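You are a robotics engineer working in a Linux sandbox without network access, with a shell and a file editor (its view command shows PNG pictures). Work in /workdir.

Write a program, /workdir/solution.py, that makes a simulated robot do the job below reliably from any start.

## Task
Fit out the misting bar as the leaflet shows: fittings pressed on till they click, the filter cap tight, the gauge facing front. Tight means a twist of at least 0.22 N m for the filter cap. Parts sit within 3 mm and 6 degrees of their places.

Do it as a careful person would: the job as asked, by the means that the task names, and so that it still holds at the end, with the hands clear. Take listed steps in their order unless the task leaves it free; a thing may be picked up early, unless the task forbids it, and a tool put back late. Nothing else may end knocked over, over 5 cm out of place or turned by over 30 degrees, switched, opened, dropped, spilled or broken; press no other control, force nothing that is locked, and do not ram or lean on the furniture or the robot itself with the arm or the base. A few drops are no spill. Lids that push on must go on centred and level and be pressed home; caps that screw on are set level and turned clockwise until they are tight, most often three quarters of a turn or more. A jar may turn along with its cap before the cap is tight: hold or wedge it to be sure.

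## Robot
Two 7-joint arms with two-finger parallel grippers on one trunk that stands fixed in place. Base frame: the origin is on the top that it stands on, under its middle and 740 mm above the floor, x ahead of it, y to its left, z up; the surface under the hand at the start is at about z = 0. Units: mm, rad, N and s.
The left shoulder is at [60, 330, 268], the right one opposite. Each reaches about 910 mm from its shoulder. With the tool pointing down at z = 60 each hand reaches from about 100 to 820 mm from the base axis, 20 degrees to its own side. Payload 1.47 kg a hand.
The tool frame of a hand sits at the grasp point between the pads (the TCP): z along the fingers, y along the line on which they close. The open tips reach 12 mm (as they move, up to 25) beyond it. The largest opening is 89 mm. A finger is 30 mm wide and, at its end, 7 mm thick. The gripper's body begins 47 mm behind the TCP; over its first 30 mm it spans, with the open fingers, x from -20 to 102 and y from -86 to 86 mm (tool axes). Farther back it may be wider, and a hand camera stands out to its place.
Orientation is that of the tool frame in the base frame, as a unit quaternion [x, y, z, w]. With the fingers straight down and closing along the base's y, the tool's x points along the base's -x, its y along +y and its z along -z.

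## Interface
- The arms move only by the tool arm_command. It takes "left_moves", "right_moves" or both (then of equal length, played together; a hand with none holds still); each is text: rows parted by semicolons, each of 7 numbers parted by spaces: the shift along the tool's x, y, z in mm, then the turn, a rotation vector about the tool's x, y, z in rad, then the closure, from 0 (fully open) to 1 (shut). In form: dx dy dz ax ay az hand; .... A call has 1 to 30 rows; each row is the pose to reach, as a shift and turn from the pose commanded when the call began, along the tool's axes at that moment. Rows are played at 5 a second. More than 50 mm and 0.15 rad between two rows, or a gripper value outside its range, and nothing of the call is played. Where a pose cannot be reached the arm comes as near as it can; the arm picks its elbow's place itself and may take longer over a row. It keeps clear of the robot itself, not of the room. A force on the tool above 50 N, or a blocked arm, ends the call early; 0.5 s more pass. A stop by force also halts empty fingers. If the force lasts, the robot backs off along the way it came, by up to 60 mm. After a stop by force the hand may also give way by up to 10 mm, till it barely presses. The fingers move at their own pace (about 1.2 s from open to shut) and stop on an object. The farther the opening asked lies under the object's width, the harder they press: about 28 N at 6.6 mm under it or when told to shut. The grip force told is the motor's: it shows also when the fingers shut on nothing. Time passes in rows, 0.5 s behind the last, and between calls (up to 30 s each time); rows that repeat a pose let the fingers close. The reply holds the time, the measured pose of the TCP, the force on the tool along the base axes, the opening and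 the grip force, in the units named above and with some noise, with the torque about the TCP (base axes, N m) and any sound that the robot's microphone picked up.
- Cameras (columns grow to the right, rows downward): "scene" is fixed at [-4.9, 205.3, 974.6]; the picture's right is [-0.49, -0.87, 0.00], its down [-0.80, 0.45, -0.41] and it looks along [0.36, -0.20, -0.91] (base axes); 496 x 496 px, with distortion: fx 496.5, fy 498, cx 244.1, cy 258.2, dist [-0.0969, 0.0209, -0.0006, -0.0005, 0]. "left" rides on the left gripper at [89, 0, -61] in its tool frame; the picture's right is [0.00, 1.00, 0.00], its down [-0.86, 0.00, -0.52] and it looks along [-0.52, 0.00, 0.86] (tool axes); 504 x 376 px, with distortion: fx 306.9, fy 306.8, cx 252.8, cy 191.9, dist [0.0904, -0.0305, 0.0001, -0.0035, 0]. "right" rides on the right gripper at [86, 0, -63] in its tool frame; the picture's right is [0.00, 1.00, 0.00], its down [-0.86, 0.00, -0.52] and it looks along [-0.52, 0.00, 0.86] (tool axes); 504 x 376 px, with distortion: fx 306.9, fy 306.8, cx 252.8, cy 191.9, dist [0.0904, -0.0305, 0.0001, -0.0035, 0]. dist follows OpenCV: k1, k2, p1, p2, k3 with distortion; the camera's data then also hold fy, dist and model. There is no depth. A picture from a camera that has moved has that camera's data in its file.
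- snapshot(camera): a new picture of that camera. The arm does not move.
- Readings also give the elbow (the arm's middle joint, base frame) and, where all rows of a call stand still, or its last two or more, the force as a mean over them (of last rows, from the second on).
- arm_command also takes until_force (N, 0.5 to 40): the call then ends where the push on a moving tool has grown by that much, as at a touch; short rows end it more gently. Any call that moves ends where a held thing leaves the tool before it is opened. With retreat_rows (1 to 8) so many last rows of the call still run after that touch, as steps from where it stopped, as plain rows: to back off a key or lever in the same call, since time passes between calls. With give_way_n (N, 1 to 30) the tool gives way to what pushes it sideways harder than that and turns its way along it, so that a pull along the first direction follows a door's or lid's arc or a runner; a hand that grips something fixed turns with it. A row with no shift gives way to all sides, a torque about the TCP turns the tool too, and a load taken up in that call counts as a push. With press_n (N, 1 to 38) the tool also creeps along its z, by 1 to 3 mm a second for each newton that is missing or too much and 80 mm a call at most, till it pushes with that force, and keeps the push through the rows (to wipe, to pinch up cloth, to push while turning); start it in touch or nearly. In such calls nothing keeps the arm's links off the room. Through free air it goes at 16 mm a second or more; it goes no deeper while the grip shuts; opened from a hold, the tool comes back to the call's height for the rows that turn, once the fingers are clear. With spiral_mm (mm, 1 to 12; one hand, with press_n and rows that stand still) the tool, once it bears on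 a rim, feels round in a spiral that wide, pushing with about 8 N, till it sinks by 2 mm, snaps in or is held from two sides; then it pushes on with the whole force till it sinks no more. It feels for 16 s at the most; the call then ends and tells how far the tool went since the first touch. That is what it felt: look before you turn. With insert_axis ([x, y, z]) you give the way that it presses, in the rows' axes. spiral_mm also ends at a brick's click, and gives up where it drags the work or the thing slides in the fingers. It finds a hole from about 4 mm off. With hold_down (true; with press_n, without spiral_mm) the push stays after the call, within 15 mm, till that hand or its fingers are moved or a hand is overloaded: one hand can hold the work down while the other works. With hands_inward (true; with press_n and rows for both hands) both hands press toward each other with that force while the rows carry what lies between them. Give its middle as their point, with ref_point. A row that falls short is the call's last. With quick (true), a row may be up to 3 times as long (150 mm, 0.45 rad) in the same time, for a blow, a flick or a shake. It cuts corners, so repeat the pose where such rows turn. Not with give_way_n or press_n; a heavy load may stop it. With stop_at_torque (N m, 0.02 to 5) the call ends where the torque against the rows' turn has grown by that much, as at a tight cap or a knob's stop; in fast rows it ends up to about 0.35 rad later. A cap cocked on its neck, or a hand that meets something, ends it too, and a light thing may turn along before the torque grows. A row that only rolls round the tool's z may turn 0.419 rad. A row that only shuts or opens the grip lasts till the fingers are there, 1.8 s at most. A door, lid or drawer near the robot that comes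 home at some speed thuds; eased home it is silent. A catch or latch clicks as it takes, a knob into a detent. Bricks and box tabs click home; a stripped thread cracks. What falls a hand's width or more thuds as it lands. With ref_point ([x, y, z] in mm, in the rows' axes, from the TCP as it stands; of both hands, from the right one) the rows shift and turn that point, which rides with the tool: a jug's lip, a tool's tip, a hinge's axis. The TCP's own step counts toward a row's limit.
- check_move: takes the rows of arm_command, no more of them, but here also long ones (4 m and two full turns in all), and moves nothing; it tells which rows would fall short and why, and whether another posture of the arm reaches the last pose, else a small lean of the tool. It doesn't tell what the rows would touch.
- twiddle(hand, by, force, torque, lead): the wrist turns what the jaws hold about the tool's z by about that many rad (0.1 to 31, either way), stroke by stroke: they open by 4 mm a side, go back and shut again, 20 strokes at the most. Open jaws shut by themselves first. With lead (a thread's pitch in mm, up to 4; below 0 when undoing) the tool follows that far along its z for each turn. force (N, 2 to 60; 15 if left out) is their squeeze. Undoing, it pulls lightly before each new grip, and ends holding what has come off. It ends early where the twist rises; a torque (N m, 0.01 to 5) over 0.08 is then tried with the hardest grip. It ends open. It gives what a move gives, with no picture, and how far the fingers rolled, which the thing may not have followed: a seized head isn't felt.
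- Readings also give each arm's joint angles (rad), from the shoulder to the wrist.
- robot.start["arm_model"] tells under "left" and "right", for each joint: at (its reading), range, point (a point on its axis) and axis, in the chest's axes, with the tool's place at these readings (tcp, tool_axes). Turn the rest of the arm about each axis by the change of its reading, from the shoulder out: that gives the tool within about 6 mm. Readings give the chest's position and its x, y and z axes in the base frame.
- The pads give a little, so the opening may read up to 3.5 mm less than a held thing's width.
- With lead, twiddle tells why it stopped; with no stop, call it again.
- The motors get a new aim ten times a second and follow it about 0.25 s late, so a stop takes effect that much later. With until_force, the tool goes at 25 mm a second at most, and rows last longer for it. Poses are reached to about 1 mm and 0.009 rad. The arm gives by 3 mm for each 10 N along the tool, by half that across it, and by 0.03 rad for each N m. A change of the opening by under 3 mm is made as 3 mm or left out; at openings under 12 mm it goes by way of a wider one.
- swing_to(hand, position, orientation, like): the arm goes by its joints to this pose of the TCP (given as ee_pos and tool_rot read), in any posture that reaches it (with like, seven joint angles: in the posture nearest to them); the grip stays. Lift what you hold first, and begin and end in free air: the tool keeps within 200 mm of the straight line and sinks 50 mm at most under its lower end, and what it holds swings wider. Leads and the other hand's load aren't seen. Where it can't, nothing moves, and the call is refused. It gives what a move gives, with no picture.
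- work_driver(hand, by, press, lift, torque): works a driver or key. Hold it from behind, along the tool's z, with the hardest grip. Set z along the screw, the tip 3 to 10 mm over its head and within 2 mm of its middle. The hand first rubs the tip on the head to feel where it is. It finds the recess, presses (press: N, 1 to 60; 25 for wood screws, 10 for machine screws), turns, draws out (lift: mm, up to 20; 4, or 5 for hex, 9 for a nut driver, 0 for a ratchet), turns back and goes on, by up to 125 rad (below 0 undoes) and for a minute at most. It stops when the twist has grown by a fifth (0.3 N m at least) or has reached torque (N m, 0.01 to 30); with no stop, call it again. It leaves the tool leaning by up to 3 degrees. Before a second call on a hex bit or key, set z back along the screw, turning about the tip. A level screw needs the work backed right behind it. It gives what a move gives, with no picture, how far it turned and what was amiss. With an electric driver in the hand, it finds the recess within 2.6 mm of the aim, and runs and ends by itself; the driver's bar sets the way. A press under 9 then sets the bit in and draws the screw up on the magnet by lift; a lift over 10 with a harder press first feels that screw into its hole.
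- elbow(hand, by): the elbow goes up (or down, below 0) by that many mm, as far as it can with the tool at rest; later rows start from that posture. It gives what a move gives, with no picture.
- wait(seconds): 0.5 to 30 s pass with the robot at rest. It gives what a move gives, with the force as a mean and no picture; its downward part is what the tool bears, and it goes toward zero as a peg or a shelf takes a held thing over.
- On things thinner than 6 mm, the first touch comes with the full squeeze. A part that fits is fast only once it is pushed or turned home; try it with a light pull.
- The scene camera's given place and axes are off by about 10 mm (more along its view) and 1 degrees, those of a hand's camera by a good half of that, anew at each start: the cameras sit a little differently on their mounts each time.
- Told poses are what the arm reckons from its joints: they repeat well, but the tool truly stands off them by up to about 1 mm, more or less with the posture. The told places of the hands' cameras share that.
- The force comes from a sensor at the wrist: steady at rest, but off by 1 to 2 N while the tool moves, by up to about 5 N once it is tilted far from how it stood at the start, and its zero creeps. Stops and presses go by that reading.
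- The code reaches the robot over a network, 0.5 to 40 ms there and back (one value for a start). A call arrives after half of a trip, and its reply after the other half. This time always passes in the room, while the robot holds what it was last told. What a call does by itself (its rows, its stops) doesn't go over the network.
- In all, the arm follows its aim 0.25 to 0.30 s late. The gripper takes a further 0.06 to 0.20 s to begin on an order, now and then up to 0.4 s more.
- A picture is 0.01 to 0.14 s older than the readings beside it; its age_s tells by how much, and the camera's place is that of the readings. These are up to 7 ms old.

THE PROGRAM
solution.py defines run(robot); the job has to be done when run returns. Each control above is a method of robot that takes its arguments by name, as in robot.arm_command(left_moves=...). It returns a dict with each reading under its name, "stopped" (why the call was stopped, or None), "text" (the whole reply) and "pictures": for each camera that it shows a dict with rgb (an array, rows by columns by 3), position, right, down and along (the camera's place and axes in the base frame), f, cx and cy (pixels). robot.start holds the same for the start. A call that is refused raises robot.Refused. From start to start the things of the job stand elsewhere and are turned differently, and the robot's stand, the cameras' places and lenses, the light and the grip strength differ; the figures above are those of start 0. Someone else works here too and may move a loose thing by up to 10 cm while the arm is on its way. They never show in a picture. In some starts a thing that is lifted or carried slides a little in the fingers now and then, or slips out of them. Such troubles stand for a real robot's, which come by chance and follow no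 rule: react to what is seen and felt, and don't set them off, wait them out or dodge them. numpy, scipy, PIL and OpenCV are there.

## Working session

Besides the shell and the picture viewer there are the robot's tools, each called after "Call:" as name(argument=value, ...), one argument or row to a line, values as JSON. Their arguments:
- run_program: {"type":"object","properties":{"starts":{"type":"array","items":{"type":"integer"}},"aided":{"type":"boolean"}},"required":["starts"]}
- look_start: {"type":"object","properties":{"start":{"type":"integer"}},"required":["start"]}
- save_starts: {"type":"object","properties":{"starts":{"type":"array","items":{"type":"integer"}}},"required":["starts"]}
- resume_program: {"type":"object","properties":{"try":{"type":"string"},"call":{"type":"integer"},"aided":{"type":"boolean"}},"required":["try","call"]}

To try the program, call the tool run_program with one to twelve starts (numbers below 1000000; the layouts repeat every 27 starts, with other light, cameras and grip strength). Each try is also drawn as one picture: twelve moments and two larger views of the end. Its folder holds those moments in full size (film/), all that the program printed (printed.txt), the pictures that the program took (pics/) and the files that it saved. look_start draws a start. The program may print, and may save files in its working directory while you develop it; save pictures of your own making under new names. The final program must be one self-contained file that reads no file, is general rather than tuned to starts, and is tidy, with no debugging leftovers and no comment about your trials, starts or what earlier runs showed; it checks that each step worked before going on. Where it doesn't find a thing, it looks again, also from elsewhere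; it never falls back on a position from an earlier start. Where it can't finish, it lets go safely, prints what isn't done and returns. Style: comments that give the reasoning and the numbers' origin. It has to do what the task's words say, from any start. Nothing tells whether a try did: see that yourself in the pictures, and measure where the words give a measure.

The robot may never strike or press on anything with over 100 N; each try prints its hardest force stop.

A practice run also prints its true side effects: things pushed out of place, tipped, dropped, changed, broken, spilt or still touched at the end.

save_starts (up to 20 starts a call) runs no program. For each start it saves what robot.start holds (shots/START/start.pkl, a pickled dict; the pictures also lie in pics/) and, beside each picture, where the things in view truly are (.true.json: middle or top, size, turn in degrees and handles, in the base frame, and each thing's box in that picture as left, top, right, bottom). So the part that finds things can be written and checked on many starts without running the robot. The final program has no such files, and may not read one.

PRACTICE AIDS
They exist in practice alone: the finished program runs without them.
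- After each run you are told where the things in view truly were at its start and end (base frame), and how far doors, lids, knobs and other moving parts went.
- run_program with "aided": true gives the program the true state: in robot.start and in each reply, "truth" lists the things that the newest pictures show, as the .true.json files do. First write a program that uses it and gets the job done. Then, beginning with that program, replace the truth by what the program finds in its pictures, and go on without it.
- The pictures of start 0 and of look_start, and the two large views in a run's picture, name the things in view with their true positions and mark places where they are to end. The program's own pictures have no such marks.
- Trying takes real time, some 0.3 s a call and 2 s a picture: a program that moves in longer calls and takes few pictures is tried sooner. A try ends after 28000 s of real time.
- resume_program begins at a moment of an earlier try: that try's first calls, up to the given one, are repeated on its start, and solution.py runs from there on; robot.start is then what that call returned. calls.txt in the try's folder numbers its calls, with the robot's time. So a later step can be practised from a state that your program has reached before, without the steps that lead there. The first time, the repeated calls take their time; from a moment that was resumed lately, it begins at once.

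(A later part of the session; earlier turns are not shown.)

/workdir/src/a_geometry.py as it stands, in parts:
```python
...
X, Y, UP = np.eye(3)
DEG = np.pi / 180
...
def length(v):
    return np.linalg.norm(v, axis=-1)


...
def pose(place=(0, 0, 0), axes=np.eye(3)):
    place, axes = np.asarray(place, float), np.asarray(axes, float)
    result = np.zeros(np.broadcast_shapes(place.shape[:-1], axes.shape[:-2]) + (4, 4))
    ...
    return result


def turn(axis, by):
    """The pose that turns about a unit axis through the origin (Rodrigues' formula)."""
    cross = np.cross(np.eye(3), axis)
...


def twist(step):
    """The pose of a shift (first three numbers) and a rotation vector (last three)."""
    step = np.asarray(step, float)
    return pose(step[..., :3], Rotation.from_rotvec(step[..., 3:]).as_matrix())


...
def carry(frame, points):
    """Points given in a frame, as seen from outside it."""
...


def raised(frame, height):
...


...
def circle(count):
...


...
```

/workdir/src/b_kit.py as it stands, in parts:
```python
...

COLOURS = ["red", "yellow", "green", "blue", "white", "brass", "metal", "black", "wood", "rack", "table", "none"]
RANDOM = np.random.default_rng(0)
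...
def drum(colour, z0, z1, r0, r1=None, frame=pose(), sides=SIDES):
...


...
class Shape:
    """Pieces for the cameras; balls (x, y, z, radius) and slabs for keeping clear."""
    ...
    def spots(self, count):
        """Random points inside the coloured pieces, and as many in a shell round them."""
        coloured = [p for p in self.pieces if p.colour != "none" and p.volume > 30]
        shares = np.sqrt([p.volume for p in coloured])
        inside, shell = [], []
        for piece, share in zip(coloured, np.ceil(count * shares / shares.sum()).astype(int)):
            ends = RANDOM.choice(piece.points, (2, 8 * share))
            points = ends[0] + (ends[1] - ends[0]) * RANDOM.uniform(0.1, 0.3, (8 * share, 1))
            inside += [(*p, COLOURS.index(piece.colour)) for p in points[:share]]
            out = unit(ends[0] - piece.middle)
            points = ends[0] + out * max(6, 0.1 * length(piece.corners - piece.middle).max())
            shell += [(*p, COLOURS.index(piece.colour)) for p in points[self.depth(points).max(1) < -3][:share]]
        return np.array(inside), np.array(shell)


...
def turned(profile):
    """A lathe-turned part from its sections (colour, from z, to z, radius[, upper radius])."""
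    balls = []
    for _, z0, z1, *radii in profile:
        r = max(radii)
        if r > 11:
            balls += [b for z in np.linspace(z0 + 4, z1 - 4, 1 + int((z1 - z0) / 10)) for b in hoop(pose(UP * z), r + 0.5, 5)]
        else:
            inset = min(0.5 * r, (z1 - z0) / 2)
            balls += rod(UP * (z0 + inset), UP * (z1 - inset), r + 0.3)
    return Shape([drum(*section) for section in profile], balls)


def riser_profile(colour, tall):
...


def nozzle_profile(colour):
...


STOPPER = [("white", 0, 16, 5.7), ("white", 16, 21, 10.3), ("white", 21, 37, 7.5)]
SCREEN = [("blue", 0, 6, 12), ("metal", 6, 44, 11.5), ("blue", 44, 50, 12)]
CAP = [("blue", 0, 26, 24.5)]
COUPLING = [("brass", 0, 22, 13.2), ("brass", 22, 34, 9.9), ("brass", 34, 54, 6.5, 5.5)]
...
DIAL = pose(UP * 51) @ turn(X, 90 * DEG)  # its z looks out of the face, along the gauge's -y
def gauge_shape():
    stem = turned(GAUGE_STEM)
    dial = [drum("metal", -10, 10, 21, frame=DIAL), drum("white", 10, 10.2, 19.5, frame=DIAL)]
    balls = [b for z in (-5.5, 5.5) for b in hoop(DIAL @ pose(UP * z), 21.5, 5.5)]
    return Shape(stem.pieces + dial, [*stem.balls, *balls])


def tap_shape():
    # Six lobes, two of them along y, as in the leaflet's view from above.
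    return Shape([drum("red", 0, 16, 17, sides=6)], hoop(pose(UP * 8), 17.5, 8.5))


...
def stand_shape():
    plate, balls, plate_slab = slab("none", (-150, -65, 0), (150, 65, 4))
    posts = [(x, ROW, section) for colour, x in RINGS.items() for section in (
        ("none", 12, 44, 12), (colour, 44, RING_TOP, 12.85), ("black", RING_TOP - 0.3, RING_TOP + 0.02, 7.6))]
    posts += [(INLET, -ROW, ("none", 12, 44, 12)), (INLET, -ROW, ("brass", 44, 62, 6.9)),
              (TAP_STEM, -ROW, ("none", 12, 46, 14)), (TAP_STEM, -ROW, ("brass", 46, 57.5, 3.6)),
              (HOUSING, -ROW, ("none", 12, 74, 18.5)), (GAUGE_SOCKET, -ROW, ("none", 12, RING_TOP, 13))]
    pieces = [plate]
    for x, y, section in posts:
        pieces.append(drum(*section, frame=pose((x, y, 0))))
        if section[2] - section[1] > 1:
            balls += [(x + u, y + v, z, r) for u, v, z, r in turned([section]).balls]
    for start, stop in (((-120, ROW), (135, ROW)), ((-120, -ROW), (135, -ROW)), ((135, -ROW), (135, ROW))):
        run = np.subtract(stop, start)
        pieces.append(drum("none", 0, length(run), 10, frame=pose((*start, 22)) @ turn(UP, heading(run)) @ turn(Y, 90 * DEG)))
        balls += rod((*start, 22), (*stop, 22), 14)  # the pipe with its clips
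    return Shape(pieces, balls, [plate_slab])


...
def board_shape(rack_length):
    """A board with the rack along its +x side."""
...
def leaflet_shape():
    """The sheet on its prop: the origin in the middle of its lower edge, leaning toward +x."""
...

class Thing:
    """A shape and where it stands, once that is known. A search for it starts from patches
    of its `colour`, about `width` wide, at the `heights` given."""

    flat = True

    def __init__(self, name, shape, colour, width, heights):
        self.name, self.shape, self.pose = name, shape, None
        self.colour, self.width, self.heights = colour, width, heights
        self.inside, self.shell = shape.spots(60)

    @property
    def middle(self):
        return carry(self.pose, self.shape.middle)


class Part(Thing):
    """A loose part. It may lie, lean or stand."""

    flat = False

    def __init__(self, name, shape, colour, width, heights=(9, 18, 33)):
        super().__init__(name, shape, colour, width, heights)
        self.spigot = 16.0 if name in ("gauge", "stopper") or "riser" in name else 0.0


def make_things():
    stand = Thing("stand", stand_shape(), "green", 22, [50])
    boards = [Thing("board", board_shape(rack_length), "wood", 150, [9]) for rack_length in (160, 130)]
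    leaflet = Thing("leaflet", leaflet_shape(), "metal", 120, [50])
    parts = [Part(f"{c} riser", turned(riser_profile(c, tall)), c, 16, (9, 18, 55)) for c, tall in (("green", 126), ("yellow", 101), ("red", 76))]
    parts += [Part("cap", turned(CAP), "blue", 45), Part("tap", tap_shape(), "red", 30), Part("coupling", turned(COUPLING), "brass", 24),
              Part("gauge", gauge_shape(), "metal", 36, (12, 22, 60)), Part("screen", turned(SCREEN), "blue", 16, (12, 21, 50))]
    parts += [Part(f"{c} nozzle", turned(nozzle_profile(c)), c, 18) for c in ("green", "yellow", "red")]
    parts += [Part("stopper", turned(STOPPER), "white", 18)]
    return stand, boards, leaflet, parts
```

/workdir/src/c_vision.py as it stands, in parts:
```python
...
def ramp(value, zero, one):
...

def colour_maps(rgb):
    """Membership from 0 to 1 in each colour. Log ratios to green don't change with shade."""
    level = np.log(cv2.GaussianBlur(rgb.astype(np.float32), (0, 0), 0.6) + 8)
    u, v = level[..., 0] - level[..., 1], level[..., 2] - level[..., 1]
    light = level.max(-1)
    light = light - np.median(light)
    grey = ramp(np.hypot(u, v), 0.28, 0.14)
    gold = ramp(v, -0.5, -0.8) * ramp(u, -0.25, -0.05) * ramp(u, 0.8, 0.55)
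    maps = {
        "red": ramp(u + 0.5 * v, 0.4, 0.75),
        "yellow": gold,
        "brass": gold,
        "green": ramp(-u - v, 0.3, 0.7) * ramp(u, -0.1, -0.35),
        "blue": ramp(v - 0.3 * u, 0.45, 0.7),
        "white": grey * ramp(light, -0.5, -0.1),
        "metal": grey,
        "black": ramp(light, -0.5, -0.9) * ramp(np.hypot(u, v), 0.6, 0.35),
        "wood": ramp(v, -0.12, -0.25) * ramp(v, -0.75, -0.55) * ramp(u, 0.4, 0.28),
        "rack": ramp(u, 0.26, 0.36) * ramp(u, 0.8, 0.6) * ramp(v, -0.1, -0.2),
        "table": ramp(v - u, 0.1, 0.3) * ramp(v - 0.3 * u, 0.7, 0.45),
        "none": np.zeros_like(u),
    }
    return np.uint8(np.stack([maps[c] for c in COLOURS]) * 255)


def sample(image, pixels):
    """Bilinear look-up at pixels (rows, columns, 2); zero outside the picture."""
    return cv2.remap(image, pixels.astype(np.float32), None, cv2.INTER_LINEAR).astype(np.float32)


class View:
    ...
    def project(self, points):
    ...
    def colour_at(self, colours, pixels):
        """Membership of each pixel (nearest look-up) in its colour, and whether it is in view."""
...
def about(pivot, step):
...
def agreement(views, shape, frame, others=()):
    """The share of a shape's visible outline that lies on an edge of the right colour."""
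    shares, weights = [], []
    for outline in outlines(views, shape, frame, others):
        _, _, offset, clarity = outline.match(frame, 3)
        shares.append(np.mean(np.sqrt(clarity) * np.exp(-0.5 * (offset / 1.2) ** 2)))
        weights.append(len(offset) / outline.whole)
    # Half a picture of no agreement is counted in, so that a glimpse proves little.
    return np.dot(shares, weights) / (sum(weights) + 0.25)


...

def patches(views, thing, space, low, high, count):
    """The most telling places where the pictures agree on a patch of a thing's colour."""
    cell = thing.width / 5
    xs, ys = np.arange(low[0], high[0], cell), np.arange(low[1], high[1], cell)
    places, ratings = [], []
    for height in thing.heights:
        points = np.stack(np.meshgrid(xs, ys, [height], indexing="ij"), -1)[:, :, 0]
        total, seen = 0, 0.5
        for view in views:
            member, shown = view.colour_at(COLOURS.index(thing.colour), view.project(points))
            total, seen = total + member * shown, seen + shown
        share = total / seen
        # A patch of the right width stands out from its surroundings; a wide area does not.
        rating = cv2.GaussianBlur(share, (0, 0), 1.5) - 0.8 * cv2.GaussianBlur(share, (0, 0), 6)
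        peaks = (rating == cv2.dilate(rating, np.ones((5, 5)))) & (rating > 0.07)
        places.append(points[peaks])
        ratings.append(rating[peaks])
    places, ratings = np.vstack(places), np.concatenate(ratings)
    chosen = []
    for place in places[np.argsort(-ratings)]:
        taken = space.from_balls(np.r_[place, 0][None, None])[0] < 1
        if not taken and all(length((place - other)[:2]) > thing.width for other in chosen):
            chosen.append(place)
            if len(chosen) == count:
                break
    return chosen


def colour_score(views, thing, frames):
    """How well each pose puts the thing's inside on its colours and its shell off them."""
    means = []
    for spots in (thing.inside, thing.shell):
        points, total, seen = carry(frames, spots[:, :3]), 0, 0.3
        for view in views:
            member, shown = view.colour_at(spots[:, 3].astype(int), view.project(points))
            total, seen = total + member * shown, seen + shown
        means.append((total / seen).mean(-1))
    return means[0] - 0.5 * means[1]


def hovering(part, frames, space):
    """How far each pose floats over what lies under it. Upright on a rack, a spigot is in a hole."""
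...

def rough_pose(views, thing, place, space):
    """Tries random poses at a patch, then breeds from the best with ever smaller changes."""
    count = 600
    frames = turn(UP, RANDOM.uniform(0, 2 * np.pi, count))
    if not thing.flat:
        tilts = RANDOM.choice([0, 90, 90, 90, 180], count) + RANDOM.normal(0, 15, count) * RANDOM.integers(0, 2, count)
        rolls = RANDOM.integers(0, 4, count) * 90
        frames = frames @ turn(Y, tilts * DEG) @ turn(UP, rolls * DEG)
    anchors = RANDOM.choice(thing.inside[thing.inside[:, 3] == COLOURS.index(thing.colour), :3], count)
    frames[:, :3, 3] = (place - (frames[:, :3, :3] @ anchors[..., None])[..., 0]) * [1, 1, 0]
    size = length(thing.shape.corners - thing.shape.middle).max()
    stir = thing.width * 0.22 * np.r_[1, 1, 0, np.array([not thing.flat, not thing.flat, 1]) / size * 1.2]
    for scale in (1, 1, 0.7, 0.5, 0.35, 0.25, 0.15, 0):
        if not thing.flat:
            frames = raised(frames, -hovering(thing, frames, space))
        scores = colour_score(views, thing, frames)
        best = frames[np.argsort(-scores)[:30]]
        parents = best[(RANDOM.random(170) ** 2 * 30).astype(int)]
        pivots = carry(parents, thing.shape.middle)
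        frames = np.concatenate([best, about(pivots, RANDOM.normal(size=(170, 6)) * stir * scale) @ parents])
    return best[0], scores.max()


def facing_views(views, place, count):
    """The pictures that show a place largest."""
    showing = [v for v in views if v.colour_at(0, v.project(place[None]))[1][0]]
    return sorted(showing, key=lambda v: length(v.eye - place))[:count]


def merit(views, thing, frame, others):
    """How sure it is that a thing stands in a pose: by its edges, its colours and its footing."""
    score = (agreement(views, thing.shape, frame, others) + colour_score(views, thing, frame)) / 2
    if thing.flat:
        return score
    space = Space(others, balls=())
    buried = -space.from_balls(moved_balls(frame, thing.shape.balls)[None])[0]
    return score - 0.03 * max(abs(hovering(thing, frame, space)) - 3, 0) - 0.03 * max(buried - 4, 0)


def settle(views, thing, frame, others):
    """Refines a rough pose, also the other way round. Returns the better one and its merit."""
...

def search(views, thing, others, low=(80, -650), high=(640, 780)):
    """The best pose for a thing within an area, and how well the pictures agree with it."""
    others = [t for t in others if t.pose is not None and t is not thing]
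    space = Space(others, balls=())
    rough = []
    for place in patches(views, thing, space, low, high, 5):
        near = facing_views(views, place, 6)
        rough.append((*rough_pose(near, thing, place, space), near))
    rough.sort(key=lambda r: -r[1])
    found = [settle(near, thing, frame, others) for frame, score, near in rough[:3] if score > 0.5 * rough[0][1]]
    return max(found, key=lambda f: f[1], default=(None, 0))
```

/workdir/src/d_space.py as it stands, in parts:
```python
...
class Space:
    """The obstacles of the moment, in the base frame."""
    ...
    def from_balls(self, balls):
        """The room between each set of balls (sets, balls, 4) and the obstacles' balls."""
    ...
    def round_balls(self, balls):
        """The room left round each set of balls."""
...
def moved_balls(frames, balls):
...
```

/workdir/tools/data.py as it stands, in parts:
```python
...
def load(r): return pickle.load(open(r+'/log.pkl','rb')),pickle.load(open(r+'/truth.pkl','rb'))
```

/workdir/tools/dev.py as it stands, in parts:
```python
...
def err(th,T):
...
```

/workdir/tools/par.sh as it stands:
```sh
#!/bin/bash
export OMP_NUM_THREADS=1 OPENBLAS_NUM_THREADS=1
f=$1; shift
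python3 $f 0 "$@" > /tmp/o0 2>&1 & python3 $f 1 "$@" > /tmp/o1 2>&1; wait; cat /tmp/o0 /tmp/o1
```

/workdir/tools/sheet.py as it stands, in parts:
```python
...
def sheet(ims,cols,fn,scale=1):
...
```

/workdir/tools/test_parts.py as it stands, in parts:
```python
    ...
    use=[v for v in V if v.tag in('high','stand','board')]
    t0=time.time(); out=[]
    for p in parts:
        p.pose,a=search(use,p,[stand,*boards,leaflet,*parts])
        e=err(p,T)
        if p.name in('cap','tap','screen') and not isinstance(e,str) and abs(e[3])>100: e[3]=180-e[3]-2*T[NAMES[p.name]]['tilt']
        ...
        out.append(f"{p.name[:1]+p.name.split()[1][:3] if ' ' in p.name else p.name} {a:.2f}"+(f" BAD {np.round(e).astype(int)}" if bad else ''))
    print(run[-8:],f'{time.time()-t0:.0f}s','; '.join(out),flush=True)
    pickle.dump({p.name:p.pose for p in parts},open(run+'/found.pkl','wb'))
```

```bash
cd /workdir; cat > /tmp/t4.py <<'E'
import pickle,numpy as np,cv2,sys
sys.path.insert(0,'/workdir/tools')
from sheet import sheet
D,CL=pickle.load(open('/workdir/view/pixels.pkl','rb'))
L=np.log(D[:,:3]+8); u,v=L[:,0]-L[:,1],L[:,2]-L[:,1]; light=L.max(1)-np.log(D[:,6]+8)
ims=[]
for c in ['table','wood','rack','brass','yellow','red','green','blue','cap','white','metal','face','mesh','black']:
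    m=D[:,3]==CL.index(c)
    q=lambda a:' '.join(f'{x:.2f}' for x in np.percentile(a[m],[3,10,25,50,75,90,97]))
    print(f'{c:7s} u {q(u)} | v {q(v)} | light {q(light)}')
    h=np.histogram2d(-v[m],u[m],bins=[200,200],range=[[-1,1.8],[-1.2,1.6]])[0]
    h=cv2.GaussianBlur(h,(0,0),.7); im=cv2.applyColorMap(np.uint8(255*np.clip(1+np.log10(h/h.max()+1e-9)/2.5,0,1)),cv2.COLORMAP_TURBO)[:,:,::-1]
    im=cv2.resize(im,(420,420),interpolation=cv2.INTER_NEAREST)
    for t in np.arange(-2,2,.2):
        x=int((t+1.2)/2.8*420); y=int((t+1)/2.8*420); col=(255,255,255) if abs(t)<.01 else (110,110,110)
        cv2.line(im,(x,0),(x,420),col); cv2.line(im,(0,y),(420,y),col)
    cv2.putText(im,c,(5,20),0,.7,(255,255,255),2); ims.append(im)
sheet(ims[:12],4,'/workdir/view/a.png')
E
python3 /tmp/t4.py
```

```text
table   u -0.26 -0.24 -0.21 -0.18 -0.14 -0.11 -0.07 | v 0.07 0.10 0.13 0.15 0.18 0.20 0.22 | light -0.41 -0.19 -0.04 0.04 0.13 0.23 0.34
wood    u 0.09 0.11 0.13 0.15 0.17 0.19 0.21 | v -0.33 -0.31 -0.29 -0.27 -0.24 -0.22 -0.18 | light -0.24 -0.03 0.09 0.19 0.30 0.38 0.45
rack    u 0.16 0.19 0.23 0.26 0.30 0.34 0.39 | v -0.52 -0.44 -0.35 -0.30 -0.24 -0.20 -0.16 | light -1.15 -0.82 -0.46 -0.17 -0.05 0.02 0.07
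brass   u 0.00 0.06 0.13 0.20 0.26 0.32 0.38 | v -0.92 -0.78 -0.67 -0.58 -0.44 -0.27 -0.08 | light -1.09 -0.73 -0.45 -0.21 0.08 0.35 0.51
yellow  u 0.08 0.12 0.16 0.20 0.24 0.28 0.31 | v -2.00 -1.74 -1.50 -1.22 -0.92 -0.66 -0.41 | light -0.45 -0.24 -0.08 0.11 0.34 0.45 0.57
red     u 0.50 0.66 0.87 1.09 1.23 1.33 1.42 | v -0.25 -0.13 0.00 0.06 0.11 0.15 0.20 | light -0.58 -0.34 -0.10 0.10 0.25 0.36 0.45
green   u -0.94 -0.85 -0.73 -0.58 -0.41 -0.26 -0.05 | v -0.74 -0.68 -0.62 -0.54 -0.43 -0.30 -0.19 | light -1.07 -0.82 -0.63 -0.41 -0.11 0.07 0.18
blue    u -0.60 -0.51 -0.43 -0.32 -0.16 0.05 0.17 | v -0.20 0.07 0.33 0.46 0.53 0.57 0.65 | light -1.98 -1.63 -0.87 -0.23 0.01 0.11 0.18
cap     u -0.62 -0.56 -0.49 -0.37 -0.23 -0.11 0.04 | v 0.11 0.30 0.40 0.49 0.55 0.58 0.60 | light -0.78 -0.55 -0.09 0.07 0.14 0.19 0.25
white   u -0.05 -0.03 -0.01 0.00 0.02 0.04 0.07 | v -0.08 -0.06 -0.05 -0.03 -0.01 0.00 0.03 | light -0.33 -0.08 0.13 0.31 0.42 0.50 0.61
metal   u -0.10 -0.04 -0.01 0.01 0.04 0.11 0.19 | v -0.29 -0.16 -0.04 -0.01 0.01 0.03 0.11 | light -0.64 -0.51 -0.40 -0.22 0.01 0.31 0.46
face    u -0.00 0.05 0.07 0.10 0.13 0.15 0.18 | v -0.24 -0.20 -0.18 -0.14 -0.10 -0.02 0.06 | light -0.53 -0.37 -0.25 -0.18 -0.10 -0.05 -0.01
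mesh    u -0.19 -0.14 -0.05 0.01 0.11 0.14 0.17 | v -0.27 -0.23 -0.17 -0.01 0.05 0.15 0.21 | light -0.97 -0.75 -0.63 -0.51 -0.38 -0.16 0.30
black   u -0.29 -0.09 -0.03 0.01 0.09 0.21 0.59 | v -0.62 -0.24 -0.08 -0.01 0.03 0.08 0.13 | light -2.52 -2.11 -1.50 -1.06 -0.71 -0.39 -0.10
```

View /workdir/view/a.png

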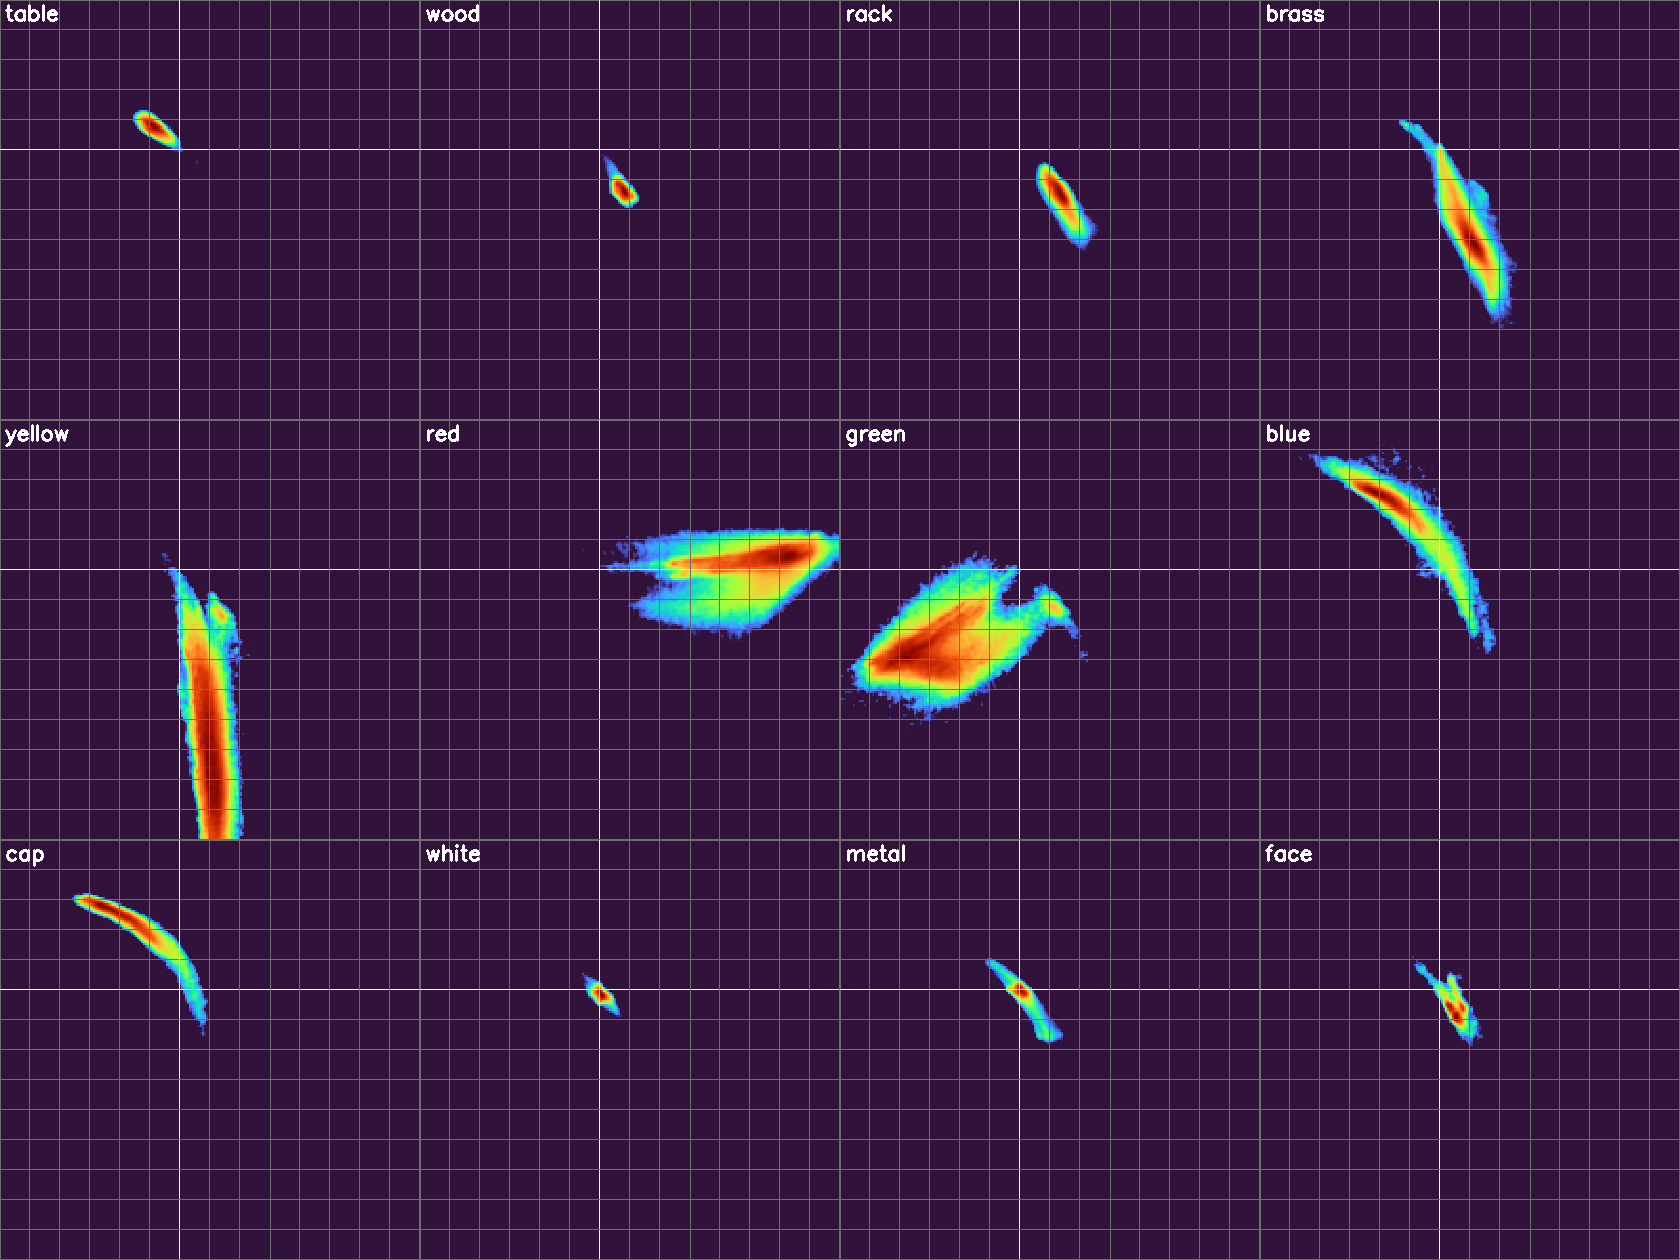

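```bash
cd /workdir; python3 - <<'E'
s=open('src/c_vision.py').read()
a=s.index('def colour_maps'); b=s.index('def sample')
s=s[:a]+'''def colour_maps(rgb):
    """Membership from 0 to 1 in each colour. Log ratios to green don't change with shade;
    the ramps lie in the gaps between the materials' measured ratios."""
    level = np.log(cv2.GaussianBlur(rgb.astype(np.float32), (0, 0), 0.6) + 8)
    u, v = level[..., 0] - level[..., 1], level[..., 2] - level[..., 1]
    light = level.max(-1)
    light = light - np.median(light)
    gold, redness, blueness = -u - v, u + 0.5 * v, v + 0.4 * u
    grey = ramp(np.hypot(u, v), 0.2, 0.1)
    warm = ramp(u, -0.15, 0) * ramp(redness, 0.35, 0.2)
    maps = {
        "red": ramp(redness, 0.22, 0.42),
        "yellow": warm * ramp(gold, 0.35, 0.7),
        "brass": warm * ramp(gold, 0.17, 0.29) * ramp(gold, 1.0, 0.7),
        "green": ramp(gold, 0.25, 0.55) * ramp(u, 0, -0.2),
        "blue": ramp(blueness, 0.15, 0.27) * ramp(u, 0.2, 0.05),
        "white": grey * ramp(light, -0.3, 0.1),
        "metal": grey,
        "steel": grey,
        "black": ramp(light, -0.45, -0.85) * ramp(np.hypot(u, v), 0.45, 0.25),
        "wood": warm * ramp(v, -0.1, -0.18) * ramp(gold, 0.35, 0.22) * ramp(u - 0.2 * light, 0.3, 0.2),
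        "rack": warm * ramp(u - 0.2 * light, 0.17, 0.27) * ramp(gold, 0.28, 0.18),
        "table": ramp(v - u, 0.08, 0.2) * ramp(blueness, 0.27, 0.15),
        "none": np.zeros_like(u),
    }
    return np.uint8(np.stack([maps[c] for c in COLOURS]) * 255)


'''+s[b:]
a=s.index('def rough_pose'); b=s.index('def facing_views')
s=s[:a]+'''def rough_poses(views, thing, place, space):
    """Climbs toward the best colour score from many orientations at a patch, by random steps
    of shrinking size; the worse half of the climbers drops out at each size."""
    frames = turn(UP, circle(12))
    if not thing.flat:
        frames = np.concatenate([frames @ turn(Y, 90 * DEG), frames[:4], frames[:1] @ turn(Y, np.pi)])
    spots = thing.inside[thing.inside[:, 3] == COLOURS.index(thing.colour), :3]
    frames = pose(place * [1, 1, 0] - carry(frames, RANDOM.choice(spots, 30)) * [1, 1, 0], frames[:, None, :3, :3])
    size = length(thing.shape.corners - thing.shape.middle).max()
    stir = thing.width * np.r_[0.15, 0.15, 0, np.array([not thing.flat, not thing.flat, 1]) * 0.2 / size]
    for scale, count in ((1, 17), (1, 8), (0.7, 8), (0.5, 4), (0.35, 4), (0.2, 4), (0, 4)):
        frames = frames.reshape(-1, 4, 4)
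        if not thing.flat:
            frames = raised(frames, -hovering(thing, frames, space))
        scores = colour_score(views, thing, frames).reshape(-1, 30)
        kept = np.argsort(-scores.max(1))[:count]
        best = frames[30 * kept + scores.argmax(1)[kept]]
        steps = RANDOM.normal(size=(len(best), 30, 6)) * stir * scale * (np.arange(30) > 0)[:, None]
        frames = about(carry(best, thing.shape.middle)[:, None], steps) @ best[:, None]
    return list(zip(scores.max(1)[kept], best))


'''+s[b:]
a=s.index('def search')
s=s[:a]+'''def search(views, thing, others, low=(80, -650), high=(640, 780)):
    """The best pose for a thing within an area, and its merit."""
    others = [t for t in others if t.pose is not None and t is not thing]
    space = Space(others, balls=())
    rough = []
    for place in patches(views, thing, space, low, high, 5):
        near = facing_views(views, place, 6)
        rough += [(score, frame, near) for score, frame in rough_poses(near, thing, place, space)
                  if thing.flat or not buried(thing, frame, space)]
    rough.sort(key=lambda r: -r[0])
    tried = []
    for score, frame, near in rough:
        if len(tried) < 4 and score > 0.6 * rough[0][0] and all(apart(thing, frame, f) > 6 for f, _ in tried):
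            tried.append((frame, near))
    return max((settle(near, thing, frame, others) for frame, near in tried), key=lambda f: f[1], default=(None, 0))
'''
s=s.replace('''    space = Space(others, balls=())
    buried = -space.from_balls(moved_balls(frame, thing.shape.balls)[None])[0]
    return score - 0.03 * max(abs(hovering(thing, frame, space)) - 3, 0) - 0.03 * max(buried - 4, 0)
''','''    space = Space(others, balls=())
    return score - 0.03 * max(abs(hovering(thing, frame, space)) - 3, 0) - buried(thing, frame, space)
''')
s=s.replace('''def rough_poses''','''def buried(part, frame, space):
    """Whether a part in this pose would reach well into another thing."""
    return space.from_balls(moved_balls(frame, part.shape.balls)[None])[0] < -8


def apart(thing, frame, other):
    """How far the ends of a thing's axis (of a flat thing: its corners) lie apart in two poses."""
    marks = thing.shape.corners if thing.flat else thing.shape.middle * [[0], [2]]
    return length(carry(frame, marks) - carry(other, marks)).max()


def rough_poses''')
open('src/c_vision.py','w').write(s)
s=open('src/a_geometry.py').read()
s=s.replace("Rotation.from_rotvec(step[..., 3:]).as_matrix())","Rotation.from_rotvec(step[..., 3:].reshape(-1, 3)).as_matrix().reshape(*step.shape[:-1], 3, 3))")
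open('src/a_geometry.py','w').write(s)
s=open('src/b_kit.py').read()
s=s.replace('"metal", "black", "wood"','"metal", "steel", "black", "wood"')
s=s.replace('CAP = [("blue", 0, 26, 24.5)]','CAP = [("none", 0, 22, 24.2), ("blue", 22, 26, 24.2)]  # its glossy side mirrors the board')
s=s.replace('SCREEN = [("blue", 0, 6, 12), ("metal", 6, 44, 11.5), ("blue", 44, 50, 12)]','''SCREEN = [("black", -0.05, 0.1, 8), ("blue", 0, 6, 12), ("metal", 6, 44, 11.5), ("blue", 44, 50, 12), ("black", 49.9, 50.05, 8)]''')
s=s.replace('''dial = [drum("metal", -10, 10, 21, frame=DIAL), drum("white", 10, 10.2, 19.5, frame=DIAL)]''','''dial = [drum(*section, 21, frame=DIAL) for section in (("metal", -10, -9), ("steel", -9, 9), ("metal", 9, 10))]''')
s=s.replace('''Shape([drum("red", 0, 16, 17, sides=6)]''','''Shape([drum("red", 0, 13, 17, sides=6), drum("red", 13, 16, 17, 14.5, sides=6)]''')
s=s.replace('''        r = max(radii)
        if r > 11:''','''        r = max(radii)
        if z1 - z0 < 1:
            continue
        if r > 11:''')
s=s.replace('''        if section[2] - section[1] > 1:
            balls += [(x + u, y + v, z, r) for u, v, z, r in turned([section]).balls]''','''        balls += [(x + u, y + v, z, r) for u, v, z, r in turned([section]).balls]''')
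s=s.replace("np.linspace(z0 + 4, z1 - 4, 1 + int((z1 - z0) / 10))","np.linspace(min(z0 + 4, z1 - 4), z1 - 4, 1 + int((z1 - z0) / 10))")
open('src/b_kit.py','w').write(s)
E
python3 - <<'E'
s=open('/workdir/tools/test_parts.py').read()
a=s.index("        e=err(p,T)"); b=s.index("    print(run")
s=s[:a]+'''        L=LAB[p.name]; near=facing_views(use,carry(L,p.shape.middle),6); oth=[t for t in [stand,*boards,leaflet,*parts] if t.pose is not None and t is not p]
        d=99 if p.pose is None else apart(p,p.pose,L)
        if p.name in('tap','screen') and p.pose is not None: d=min(d,apart(p,p.pose@about(p.shape.middle,[0,0,0,0,np.pi,0]),L))
        out.append(f"{p.name[:1]+p.name.split()[1][:3] if ' ' in p.name else p.name} {a:.2f}"+(f" BAD {d:.0f} true {settle(near,p,L,oth)[1]:.2f}" if d>4 else ''))
'''+s[b:]
s=s.replace("    t0=time.time()","    LAB=pickle.load(open(run+'/label.pkl','rb')); t0=time.time()")
open('/workdir/tools/test_parts.py','w').write(s)
E
tools/par.sh tools/label.py; tools/par.sh tools/test_parts.py
```

```text
5_start1 13s gris 0.66; yris 0.56; rris 0.67; cap 0.77; tap 0.78; coupling 0.64; gauge 0.29 BAD 59 true 0.51; screen 0.26 BAD 179 true 0.42; gnoz 0.76; ynoz 0.70; rnoz 0.78; stopper 0.75
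6_start6 13s gris 0.67; yris 0.63; rris 0.73; cap 0.82; tap 0.85; coupling 0.71; gauge 0.27 BAD 319 true 0.40; screen 0.47; gnoz 0.75; ynoz 0.72; rnoz 0.77; stopper 0.74
6_start8 14s gris 0.64; yris 0.58; rris 0.68; cap 0.78; tap 0.82; coupling 0.57; gauge 0.48; screen 0.20 BAD 257 true 0.38; gnoz 0.75; ynoz 0.60 BAD 25 true 0.71; rnoz 0.73; stopper 0.68
_start10 14s gris 0.55; yris 0.63; rris 0.65; cap 0.82; tap 0.86; coupling 0.54; gauge 0.38 BAD 5 true 0.57; screen 0.38 BAD 341 true 0.39; gnoz 0.70; ynoz 0.56 BAD 31 true 0.70; rnoz 0.74; stopper 0.65
_start13 14s gris 0.62; yris 0.54; rris 0.67; cap 0.75 BAD 29 true 0.75; tap 0.81; coupling 0.65; gauge 0.26 BAD 11 true 0.51; screen 0.57; gnoz 0.77; ynoz 0.76; rnoz 0.73; stopper 0.66
_start19 14s gris 0.66; yris 0.53; rris 0.68; cap 0.75; tap 0.76; coupling 0.74; gauge 0.35 BAD 9 true 0.48; screen 0.27 BAD 301 true 0.35; gnoz 0.76; ynoz 0.70; rnoz 0.78; stopper 0.59
_start22 14s gris 0.59; yris 0.59; rris 0.67; cap 0.80; tap 0.86; coupling 0.80; gauge 0.49; screen 0.26 BAD 457 true 0.42; gnoz 0.73; ynoz 0.58 BAD 26 true 0.69; rnoz 0.75; stopper 0.71
6_start3 13s gris 0.56; yris 0.54; rris 0.71; cap 0.73; tap 0.76 BAD 5 true 0.82; coupling 0.62; gauge 0.35 BAD 19 true 0.41; screen 0.27 BAD 113 true 0.14; gnoz 0.75; ynoz 0.72; rnoz 0.78; stopper 0.74
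6_start7 13s gris 0.63; yris 0.56; rris 0.65; cap 0.83; tap 0.79 BAD 5 true 0.73; coupling 0.70; gauge 0.54 BAD 9 true 0.41; screen 0.29 BAD 402 true -0.06; gnoz 0.73; ynoz 0.71; rnoz 0.72; stopper 0.66
6_start9 14s gris 0.69; yris 0.62; rris 0.72; cap 0.56 BAD 4 true 0.76; tap 0.87 BAD 4 true 0.86; coupling 0.71; gauge 0.49 BAD 20 true 0.52; screen 0.26 BAD 245 true 0.43; gnoz 0.79; ynoz 0.74; rnoz 0.83; stopper 0.73
_start12 14s gris 0.65; yris 0.58; rris 0.72; cap 0.82; tap 0.83; coupling 0.68; gauge 0.32 BAD 10 true 0.48; screen 0.62; gnoz 0.79; ynoz 0.66; rnoz 0.79; stopper 0.71
_start16 14s gris 0.65; yris 0.59; rris 0.72; cap 0.74; tap 0.88; coupling 0.68; gauge 0.41 BAD 7 true 0.57; screen 0.59; gnoz 0.76; ynoz 0.72; rnoz 0.74; stopper 0.73
_start20 13s gris 0.65; yris 0.66; rris 0.69; cap 0.79; tap 0.84; coupling 0.70; gauge 0.27 BAD 715 true 0.38; screen 0.14 BAD 345 true 0.36; gnoz 0.73; ynoz 0.73; rnoz 0.81; stopper 0.75
_start24 14s gris 0.61; yris 0.58; rris 0.67; cap 0.81; tap 0.85; coupling 0.75; gauge 0.49; screen 0.27 BAD 344 true 0.41; gnoz 0.72; ynoz 0.67; rnoz 0.72; stopper 0.72
```

```bash
cd /workdir; python3 - <<'E'
s=open('src/b_kit.py').read()
s=s.replace('''SCREEN = [("black", -0.05, 0.1, 8), ("blue", 0, 6, 12), ("metal", 6, 44, 11.5), ("blue", 44, 50, 12), ("black", 49.9, 50.05, 8)]''','''SCREEN = [("black", -0.05, 0.5, 8), ("blue", 0, 6, 12), ("steel", 6, 44, 11.5), ("blue", 44, 50, 12), ("black", 49.5, 50.05, 8)]''')
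s=s.replace('''if p.colour != "none" and p.volume > 30]''','''if p.colour not in ("none", "steel") and p.volume > 30]''')
a=s.index('class Thing:')
s=s[:a]+'''class Thing:
    """A shape and where it stands, once that is known. A search for it starts from its
    `marks`: patches of some colour and width at some height over the table."""

    flat = True

    def __init__(self, name, shape, marks):
        self.name, self.shape, self.marks, self.pose = name, shape, marks, None
        self.inside, self.shell = shape.spots(60)

    @property
    def middle(self):
        return carry(self.pose, self.shape.middle)


class Part(Thing):
    """A loose part. It may lie, lean or stand, on the table, on a board or in a rack."""

    flat = False

    def __init__(self, name, shape, colour, width, heights=(13, 30), more=()):
        super().__init__(name, shape, [(colour, width, height) for height in heights] + list(more))
        self.spigot = 16.0 if name in ("gauge", "stopper") or "riser" in name else 0.0


def make_things():
    stand = Thing("stand", stand_shape(), [("green", 22, 50)])
    boards = [Thing("board", board_shape(rack_length), [("wood", 150, 9)]) for rack_length in (160, 130)]
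    leaflet = Thing("leaflet", leaflet_shape(), [("metal", 120, 50)])
    parts = [Part(f"{c} riser", turned(riser_profile(c, tall)), c, 16, (15, 50)) for c, tall in (("green", 126), ("yellow", 101), ("red", 76))]
    parts += [Part("cap", turned(CAP), "blue", 45, (30,)), Part("tap", tap_shape(), "red", 30, (15,)),
              Part("coupling", turned(COUPLING), "brass", 24, (17,)),
              Part("gauge", gauge_shape(), "brass", 14, (15, 33), [("metal", 30, 62)]),
              Part("screen", turned(SCREEN), "blue", 16, (16, 50, 58))]
    parts += [Part(f"{c} nozzle", turned(nozzle_profile(c)), c, 18, (14,)) for c in ("green", "yellow", "red")]
    parts += [Part("stopper", turned(STOPPER), "white", 18, (15,))]
    return stand, boards, leaflet, parts
'''
open('src/b_kit.py','w').write(s)
s=open('src/c_vision.py').read()
a=s.index('def patches'); b=s.index('def colour_score')
s=s[:a]+'''def patches(views, mark, space, low, high):
    """The three most telling free places where the pictures agree on a patch of colour."""
    colour, width, height = mark
    xs, ys = (np.arange(low[k], high[k], width / 5) for k in (0, 1))
    points = np.stack(np.meshgrid(xs, ys, [height], indexing="ij"), -1)[:, :, 0]
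    total, seen = 0, 0.5
    for view in views:
        member, shown = view.colour_at(COLOURS.index(colour), view.project(points))
        total, seen = total + member * shown, seen + shown
    share = total / seen
    # A patch of the right width stands out from its surroundings; a wide area does not.
    rating = cv2.GaussianBlur(share, (0, 0), 1.5) - 0.8 * cv2.GaussianBlur(share, (0, 0), 6)
    peaks = (rating == cv2.dilate(rating, np.ones((9, 9)))) & (rating > 0.07)
    places = points[peaks][np.argsort(-rating[peaks])]
    return places[space.round_balls(np.insert(places, 3, 0, axis=1)[:, None]) > 0][:3]


'''+s[b:]
s=s.replace('def rough_poses(views, thing, place, space):','def rough_poses(views, thing, mark, place, space):')
s=s.replace("frames @ turn(Y, 90 * DEG), frames[:4]","frames @ turn(X, 90 * DEG), frames[:6]")
s=s.replace("COLOURS.index(thing.colour), :3]","COLOURS.index(mark[0]), :3]").replace("stir = thing.width * np.r_","stir = max(mark[1], 18) * np.r_").replace("((1, 17), (1, 8)","((1, 19), (1, 8)")
s=s.replace('''    for place in patches(views, thing, space, low, high, 5):
        near = facing_views(views, place, 6)
        rough += [(score, frame, near) for score, frame in rough_poses(near, thing, place, space)
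                  if thing.flat or not buried(thing, frame, space)]''','''    for mark in thing.marks:
        for place in patches(views, mark, space, low, high):
            near = facing_views(views, place, 6)
            rough += [(score, frame, near) for score, frame in rough_poses(near, thing, mark, place, space)
                      if thing.flat or not buried(thing, frame, space)]''')
s=s.replace('''        shares.append(np.mean(np.sqrt(clarity) * np.exp(-0.5 * (offset / 1.2) ** 2)))''','''        # Bare steel often mirrors what lies beside it, so a missing edge there says little.
        trust = np.where(outline.colours == COLOURS.index("steel"), 0.3, 1)
        shares.append(np.average(np.sqrt(clarity) * np.exp(-0.5 * (offset / 1.2) ** 2), weights=trust))''')
open('src/c_vision.py','w').write(s)
E
tools/par.sh tools/label.py; tools/par.sh tools/test_parts.py
```

```text
5_start1 14s gris 0.66; yris 0.56; rris 0.66; cap 0.79 BAD 27 true 0.78; tap 0.77; coupling 0.61; gauge 0.51; screen 0.50; gnoz 0.58 BAD 32 true 0.76; ynoz 0.70; rnoz 0.79; stopper 0.76
6_start6 13s gris 0.67; yris 0.61; rris 0.72; cap 0.81; tap 0.84; coupling 0.70; gauge 0.24 BAD 174 true 0.33; screen 0.39 BAD 158 true 0.40; gnoz 0.73; ynoz 0.72; rnoz 0.79; stopper 0.74
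6_start8 14s gris 0.62; yris 0.60; rris 0.67; cap 0.79; tap 0.83; coupling 0.59; gauge 0.35 BAD 298 true 0.38; screen 0.47; gnoz 0.61 BAD 30 true 0.74; ynoz 0.58 BAD 24 true 0.71; rnoz 0.72; stopper 0.69
_start10 13s gris 0.55; yris 0.61; rris 0.63; cap 0.81; tap 0.86; coupling 0.64; gauge 0.62; screen 0.48; gnoz 0.60 BAD 32 true 0.67; ynoz 0.70; rnoz 0.71; stopper 0.67
_start13 13s gris 0.62; yris 0.54; rris 0.66; cap 0.74 BAD 28 true 0.74; tap 0.81; coupling 0.64; gauge 0.25 BAD 251 true 0.09; screen 0.56; gnoz 0.74; ynoz 0.73; rnoz 0.73; stopper 0.66
_start19 12s gris 0.66; yris 0.54; rris 0.63; cap 0.77 BAD 28 true 0.76; tap 0.74; coupling 0.76; gauge 0.49; screen 0.46; gnoz 0.76; ynoz 0.67; rnoz 0.78; stopper 0.60
_start22 12s gris 0.62; yris 0.60; rris 0.68; cap 0.81; tap 0.86; coupling 0.81; gauge 0.34 BAD 279 true 0.38; screen 0.46; gnoz 0.75; ynoz 0.57 BAD 28 true 0.67; rnoz 0.78; stopper 0.68
6_start3 13s gris 0.57; yris 0.55; rris 0.73; cap 0.77 BAD 26 true 0.77; tap 0.78 BAD 8 true 0.82; coupling 0.61; gauge 0.32 BAD 334 true 0.18; screen 0.26; gnoz 0.76; ynoz 0.74; rnoz 0.78; stopper 0.73
6_start7 13s gris 0.64; yris 0.55; rris 0.65; cap 0.83; tap 0.71 BAD 9 true 0.78; coupling 0.68; gauge 0.58; screen 0.04 BAD 10 true 0.01; gnoz 0.73; ynoz 0.71; rnoz 0.72; stopper 0.68
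6_start9 13s gris 0.68; yris 0.62; rris 0.70; cap 0.78 BAD 28 true 0.77; tap 0.87 BAD 4 true 0.86; coupling 0.70; gauge 0.49; screen 0.52; gnoz 0.78; ynoz 0.77; rnoz 0.81; stopper 0.75
_start12 13s gris 0.67; yris 0.62; rris 0.72; cap 0.82; tap 0.84; coupling 0.69; gauge 0.46 BAD 26 true 0.52; screen 0.57; gnoz 0.76; ynoz 0.65; rnoz 0.79; stopper 0.71
_start16 12s gris 0.65; yris 0.60; rris 0.70; cap 0.73; tap 0.87; coupling 0.69; gauge 0.61; screen 0.55; gnoz 0.76; ynoz 0.72; rnoz 0.73; stopper 0.72
_start20 12s gris 0.64; yris 0.64; rris 0.67; cap 0.72; tap 0.84; coupling 0.71; gauge 0.27 BAD 200 true 0.29; screen 0.42 BAD 5 true 0.42; gnoz 0.40 BAD 29 true 0.71; ynoz 0.72; rnoz 0.81; stopper 0.76
_start24 12s gris 0.59; yris 0.61; rris 0.69; cap 0.82; tap 0.85; coupling 0.75; gauge 0.29 BAD 276 true 0.37; screen 0.53; gnoz 0.71; ynoz 0.65; rnoz 0.72; stopper 0.71
```

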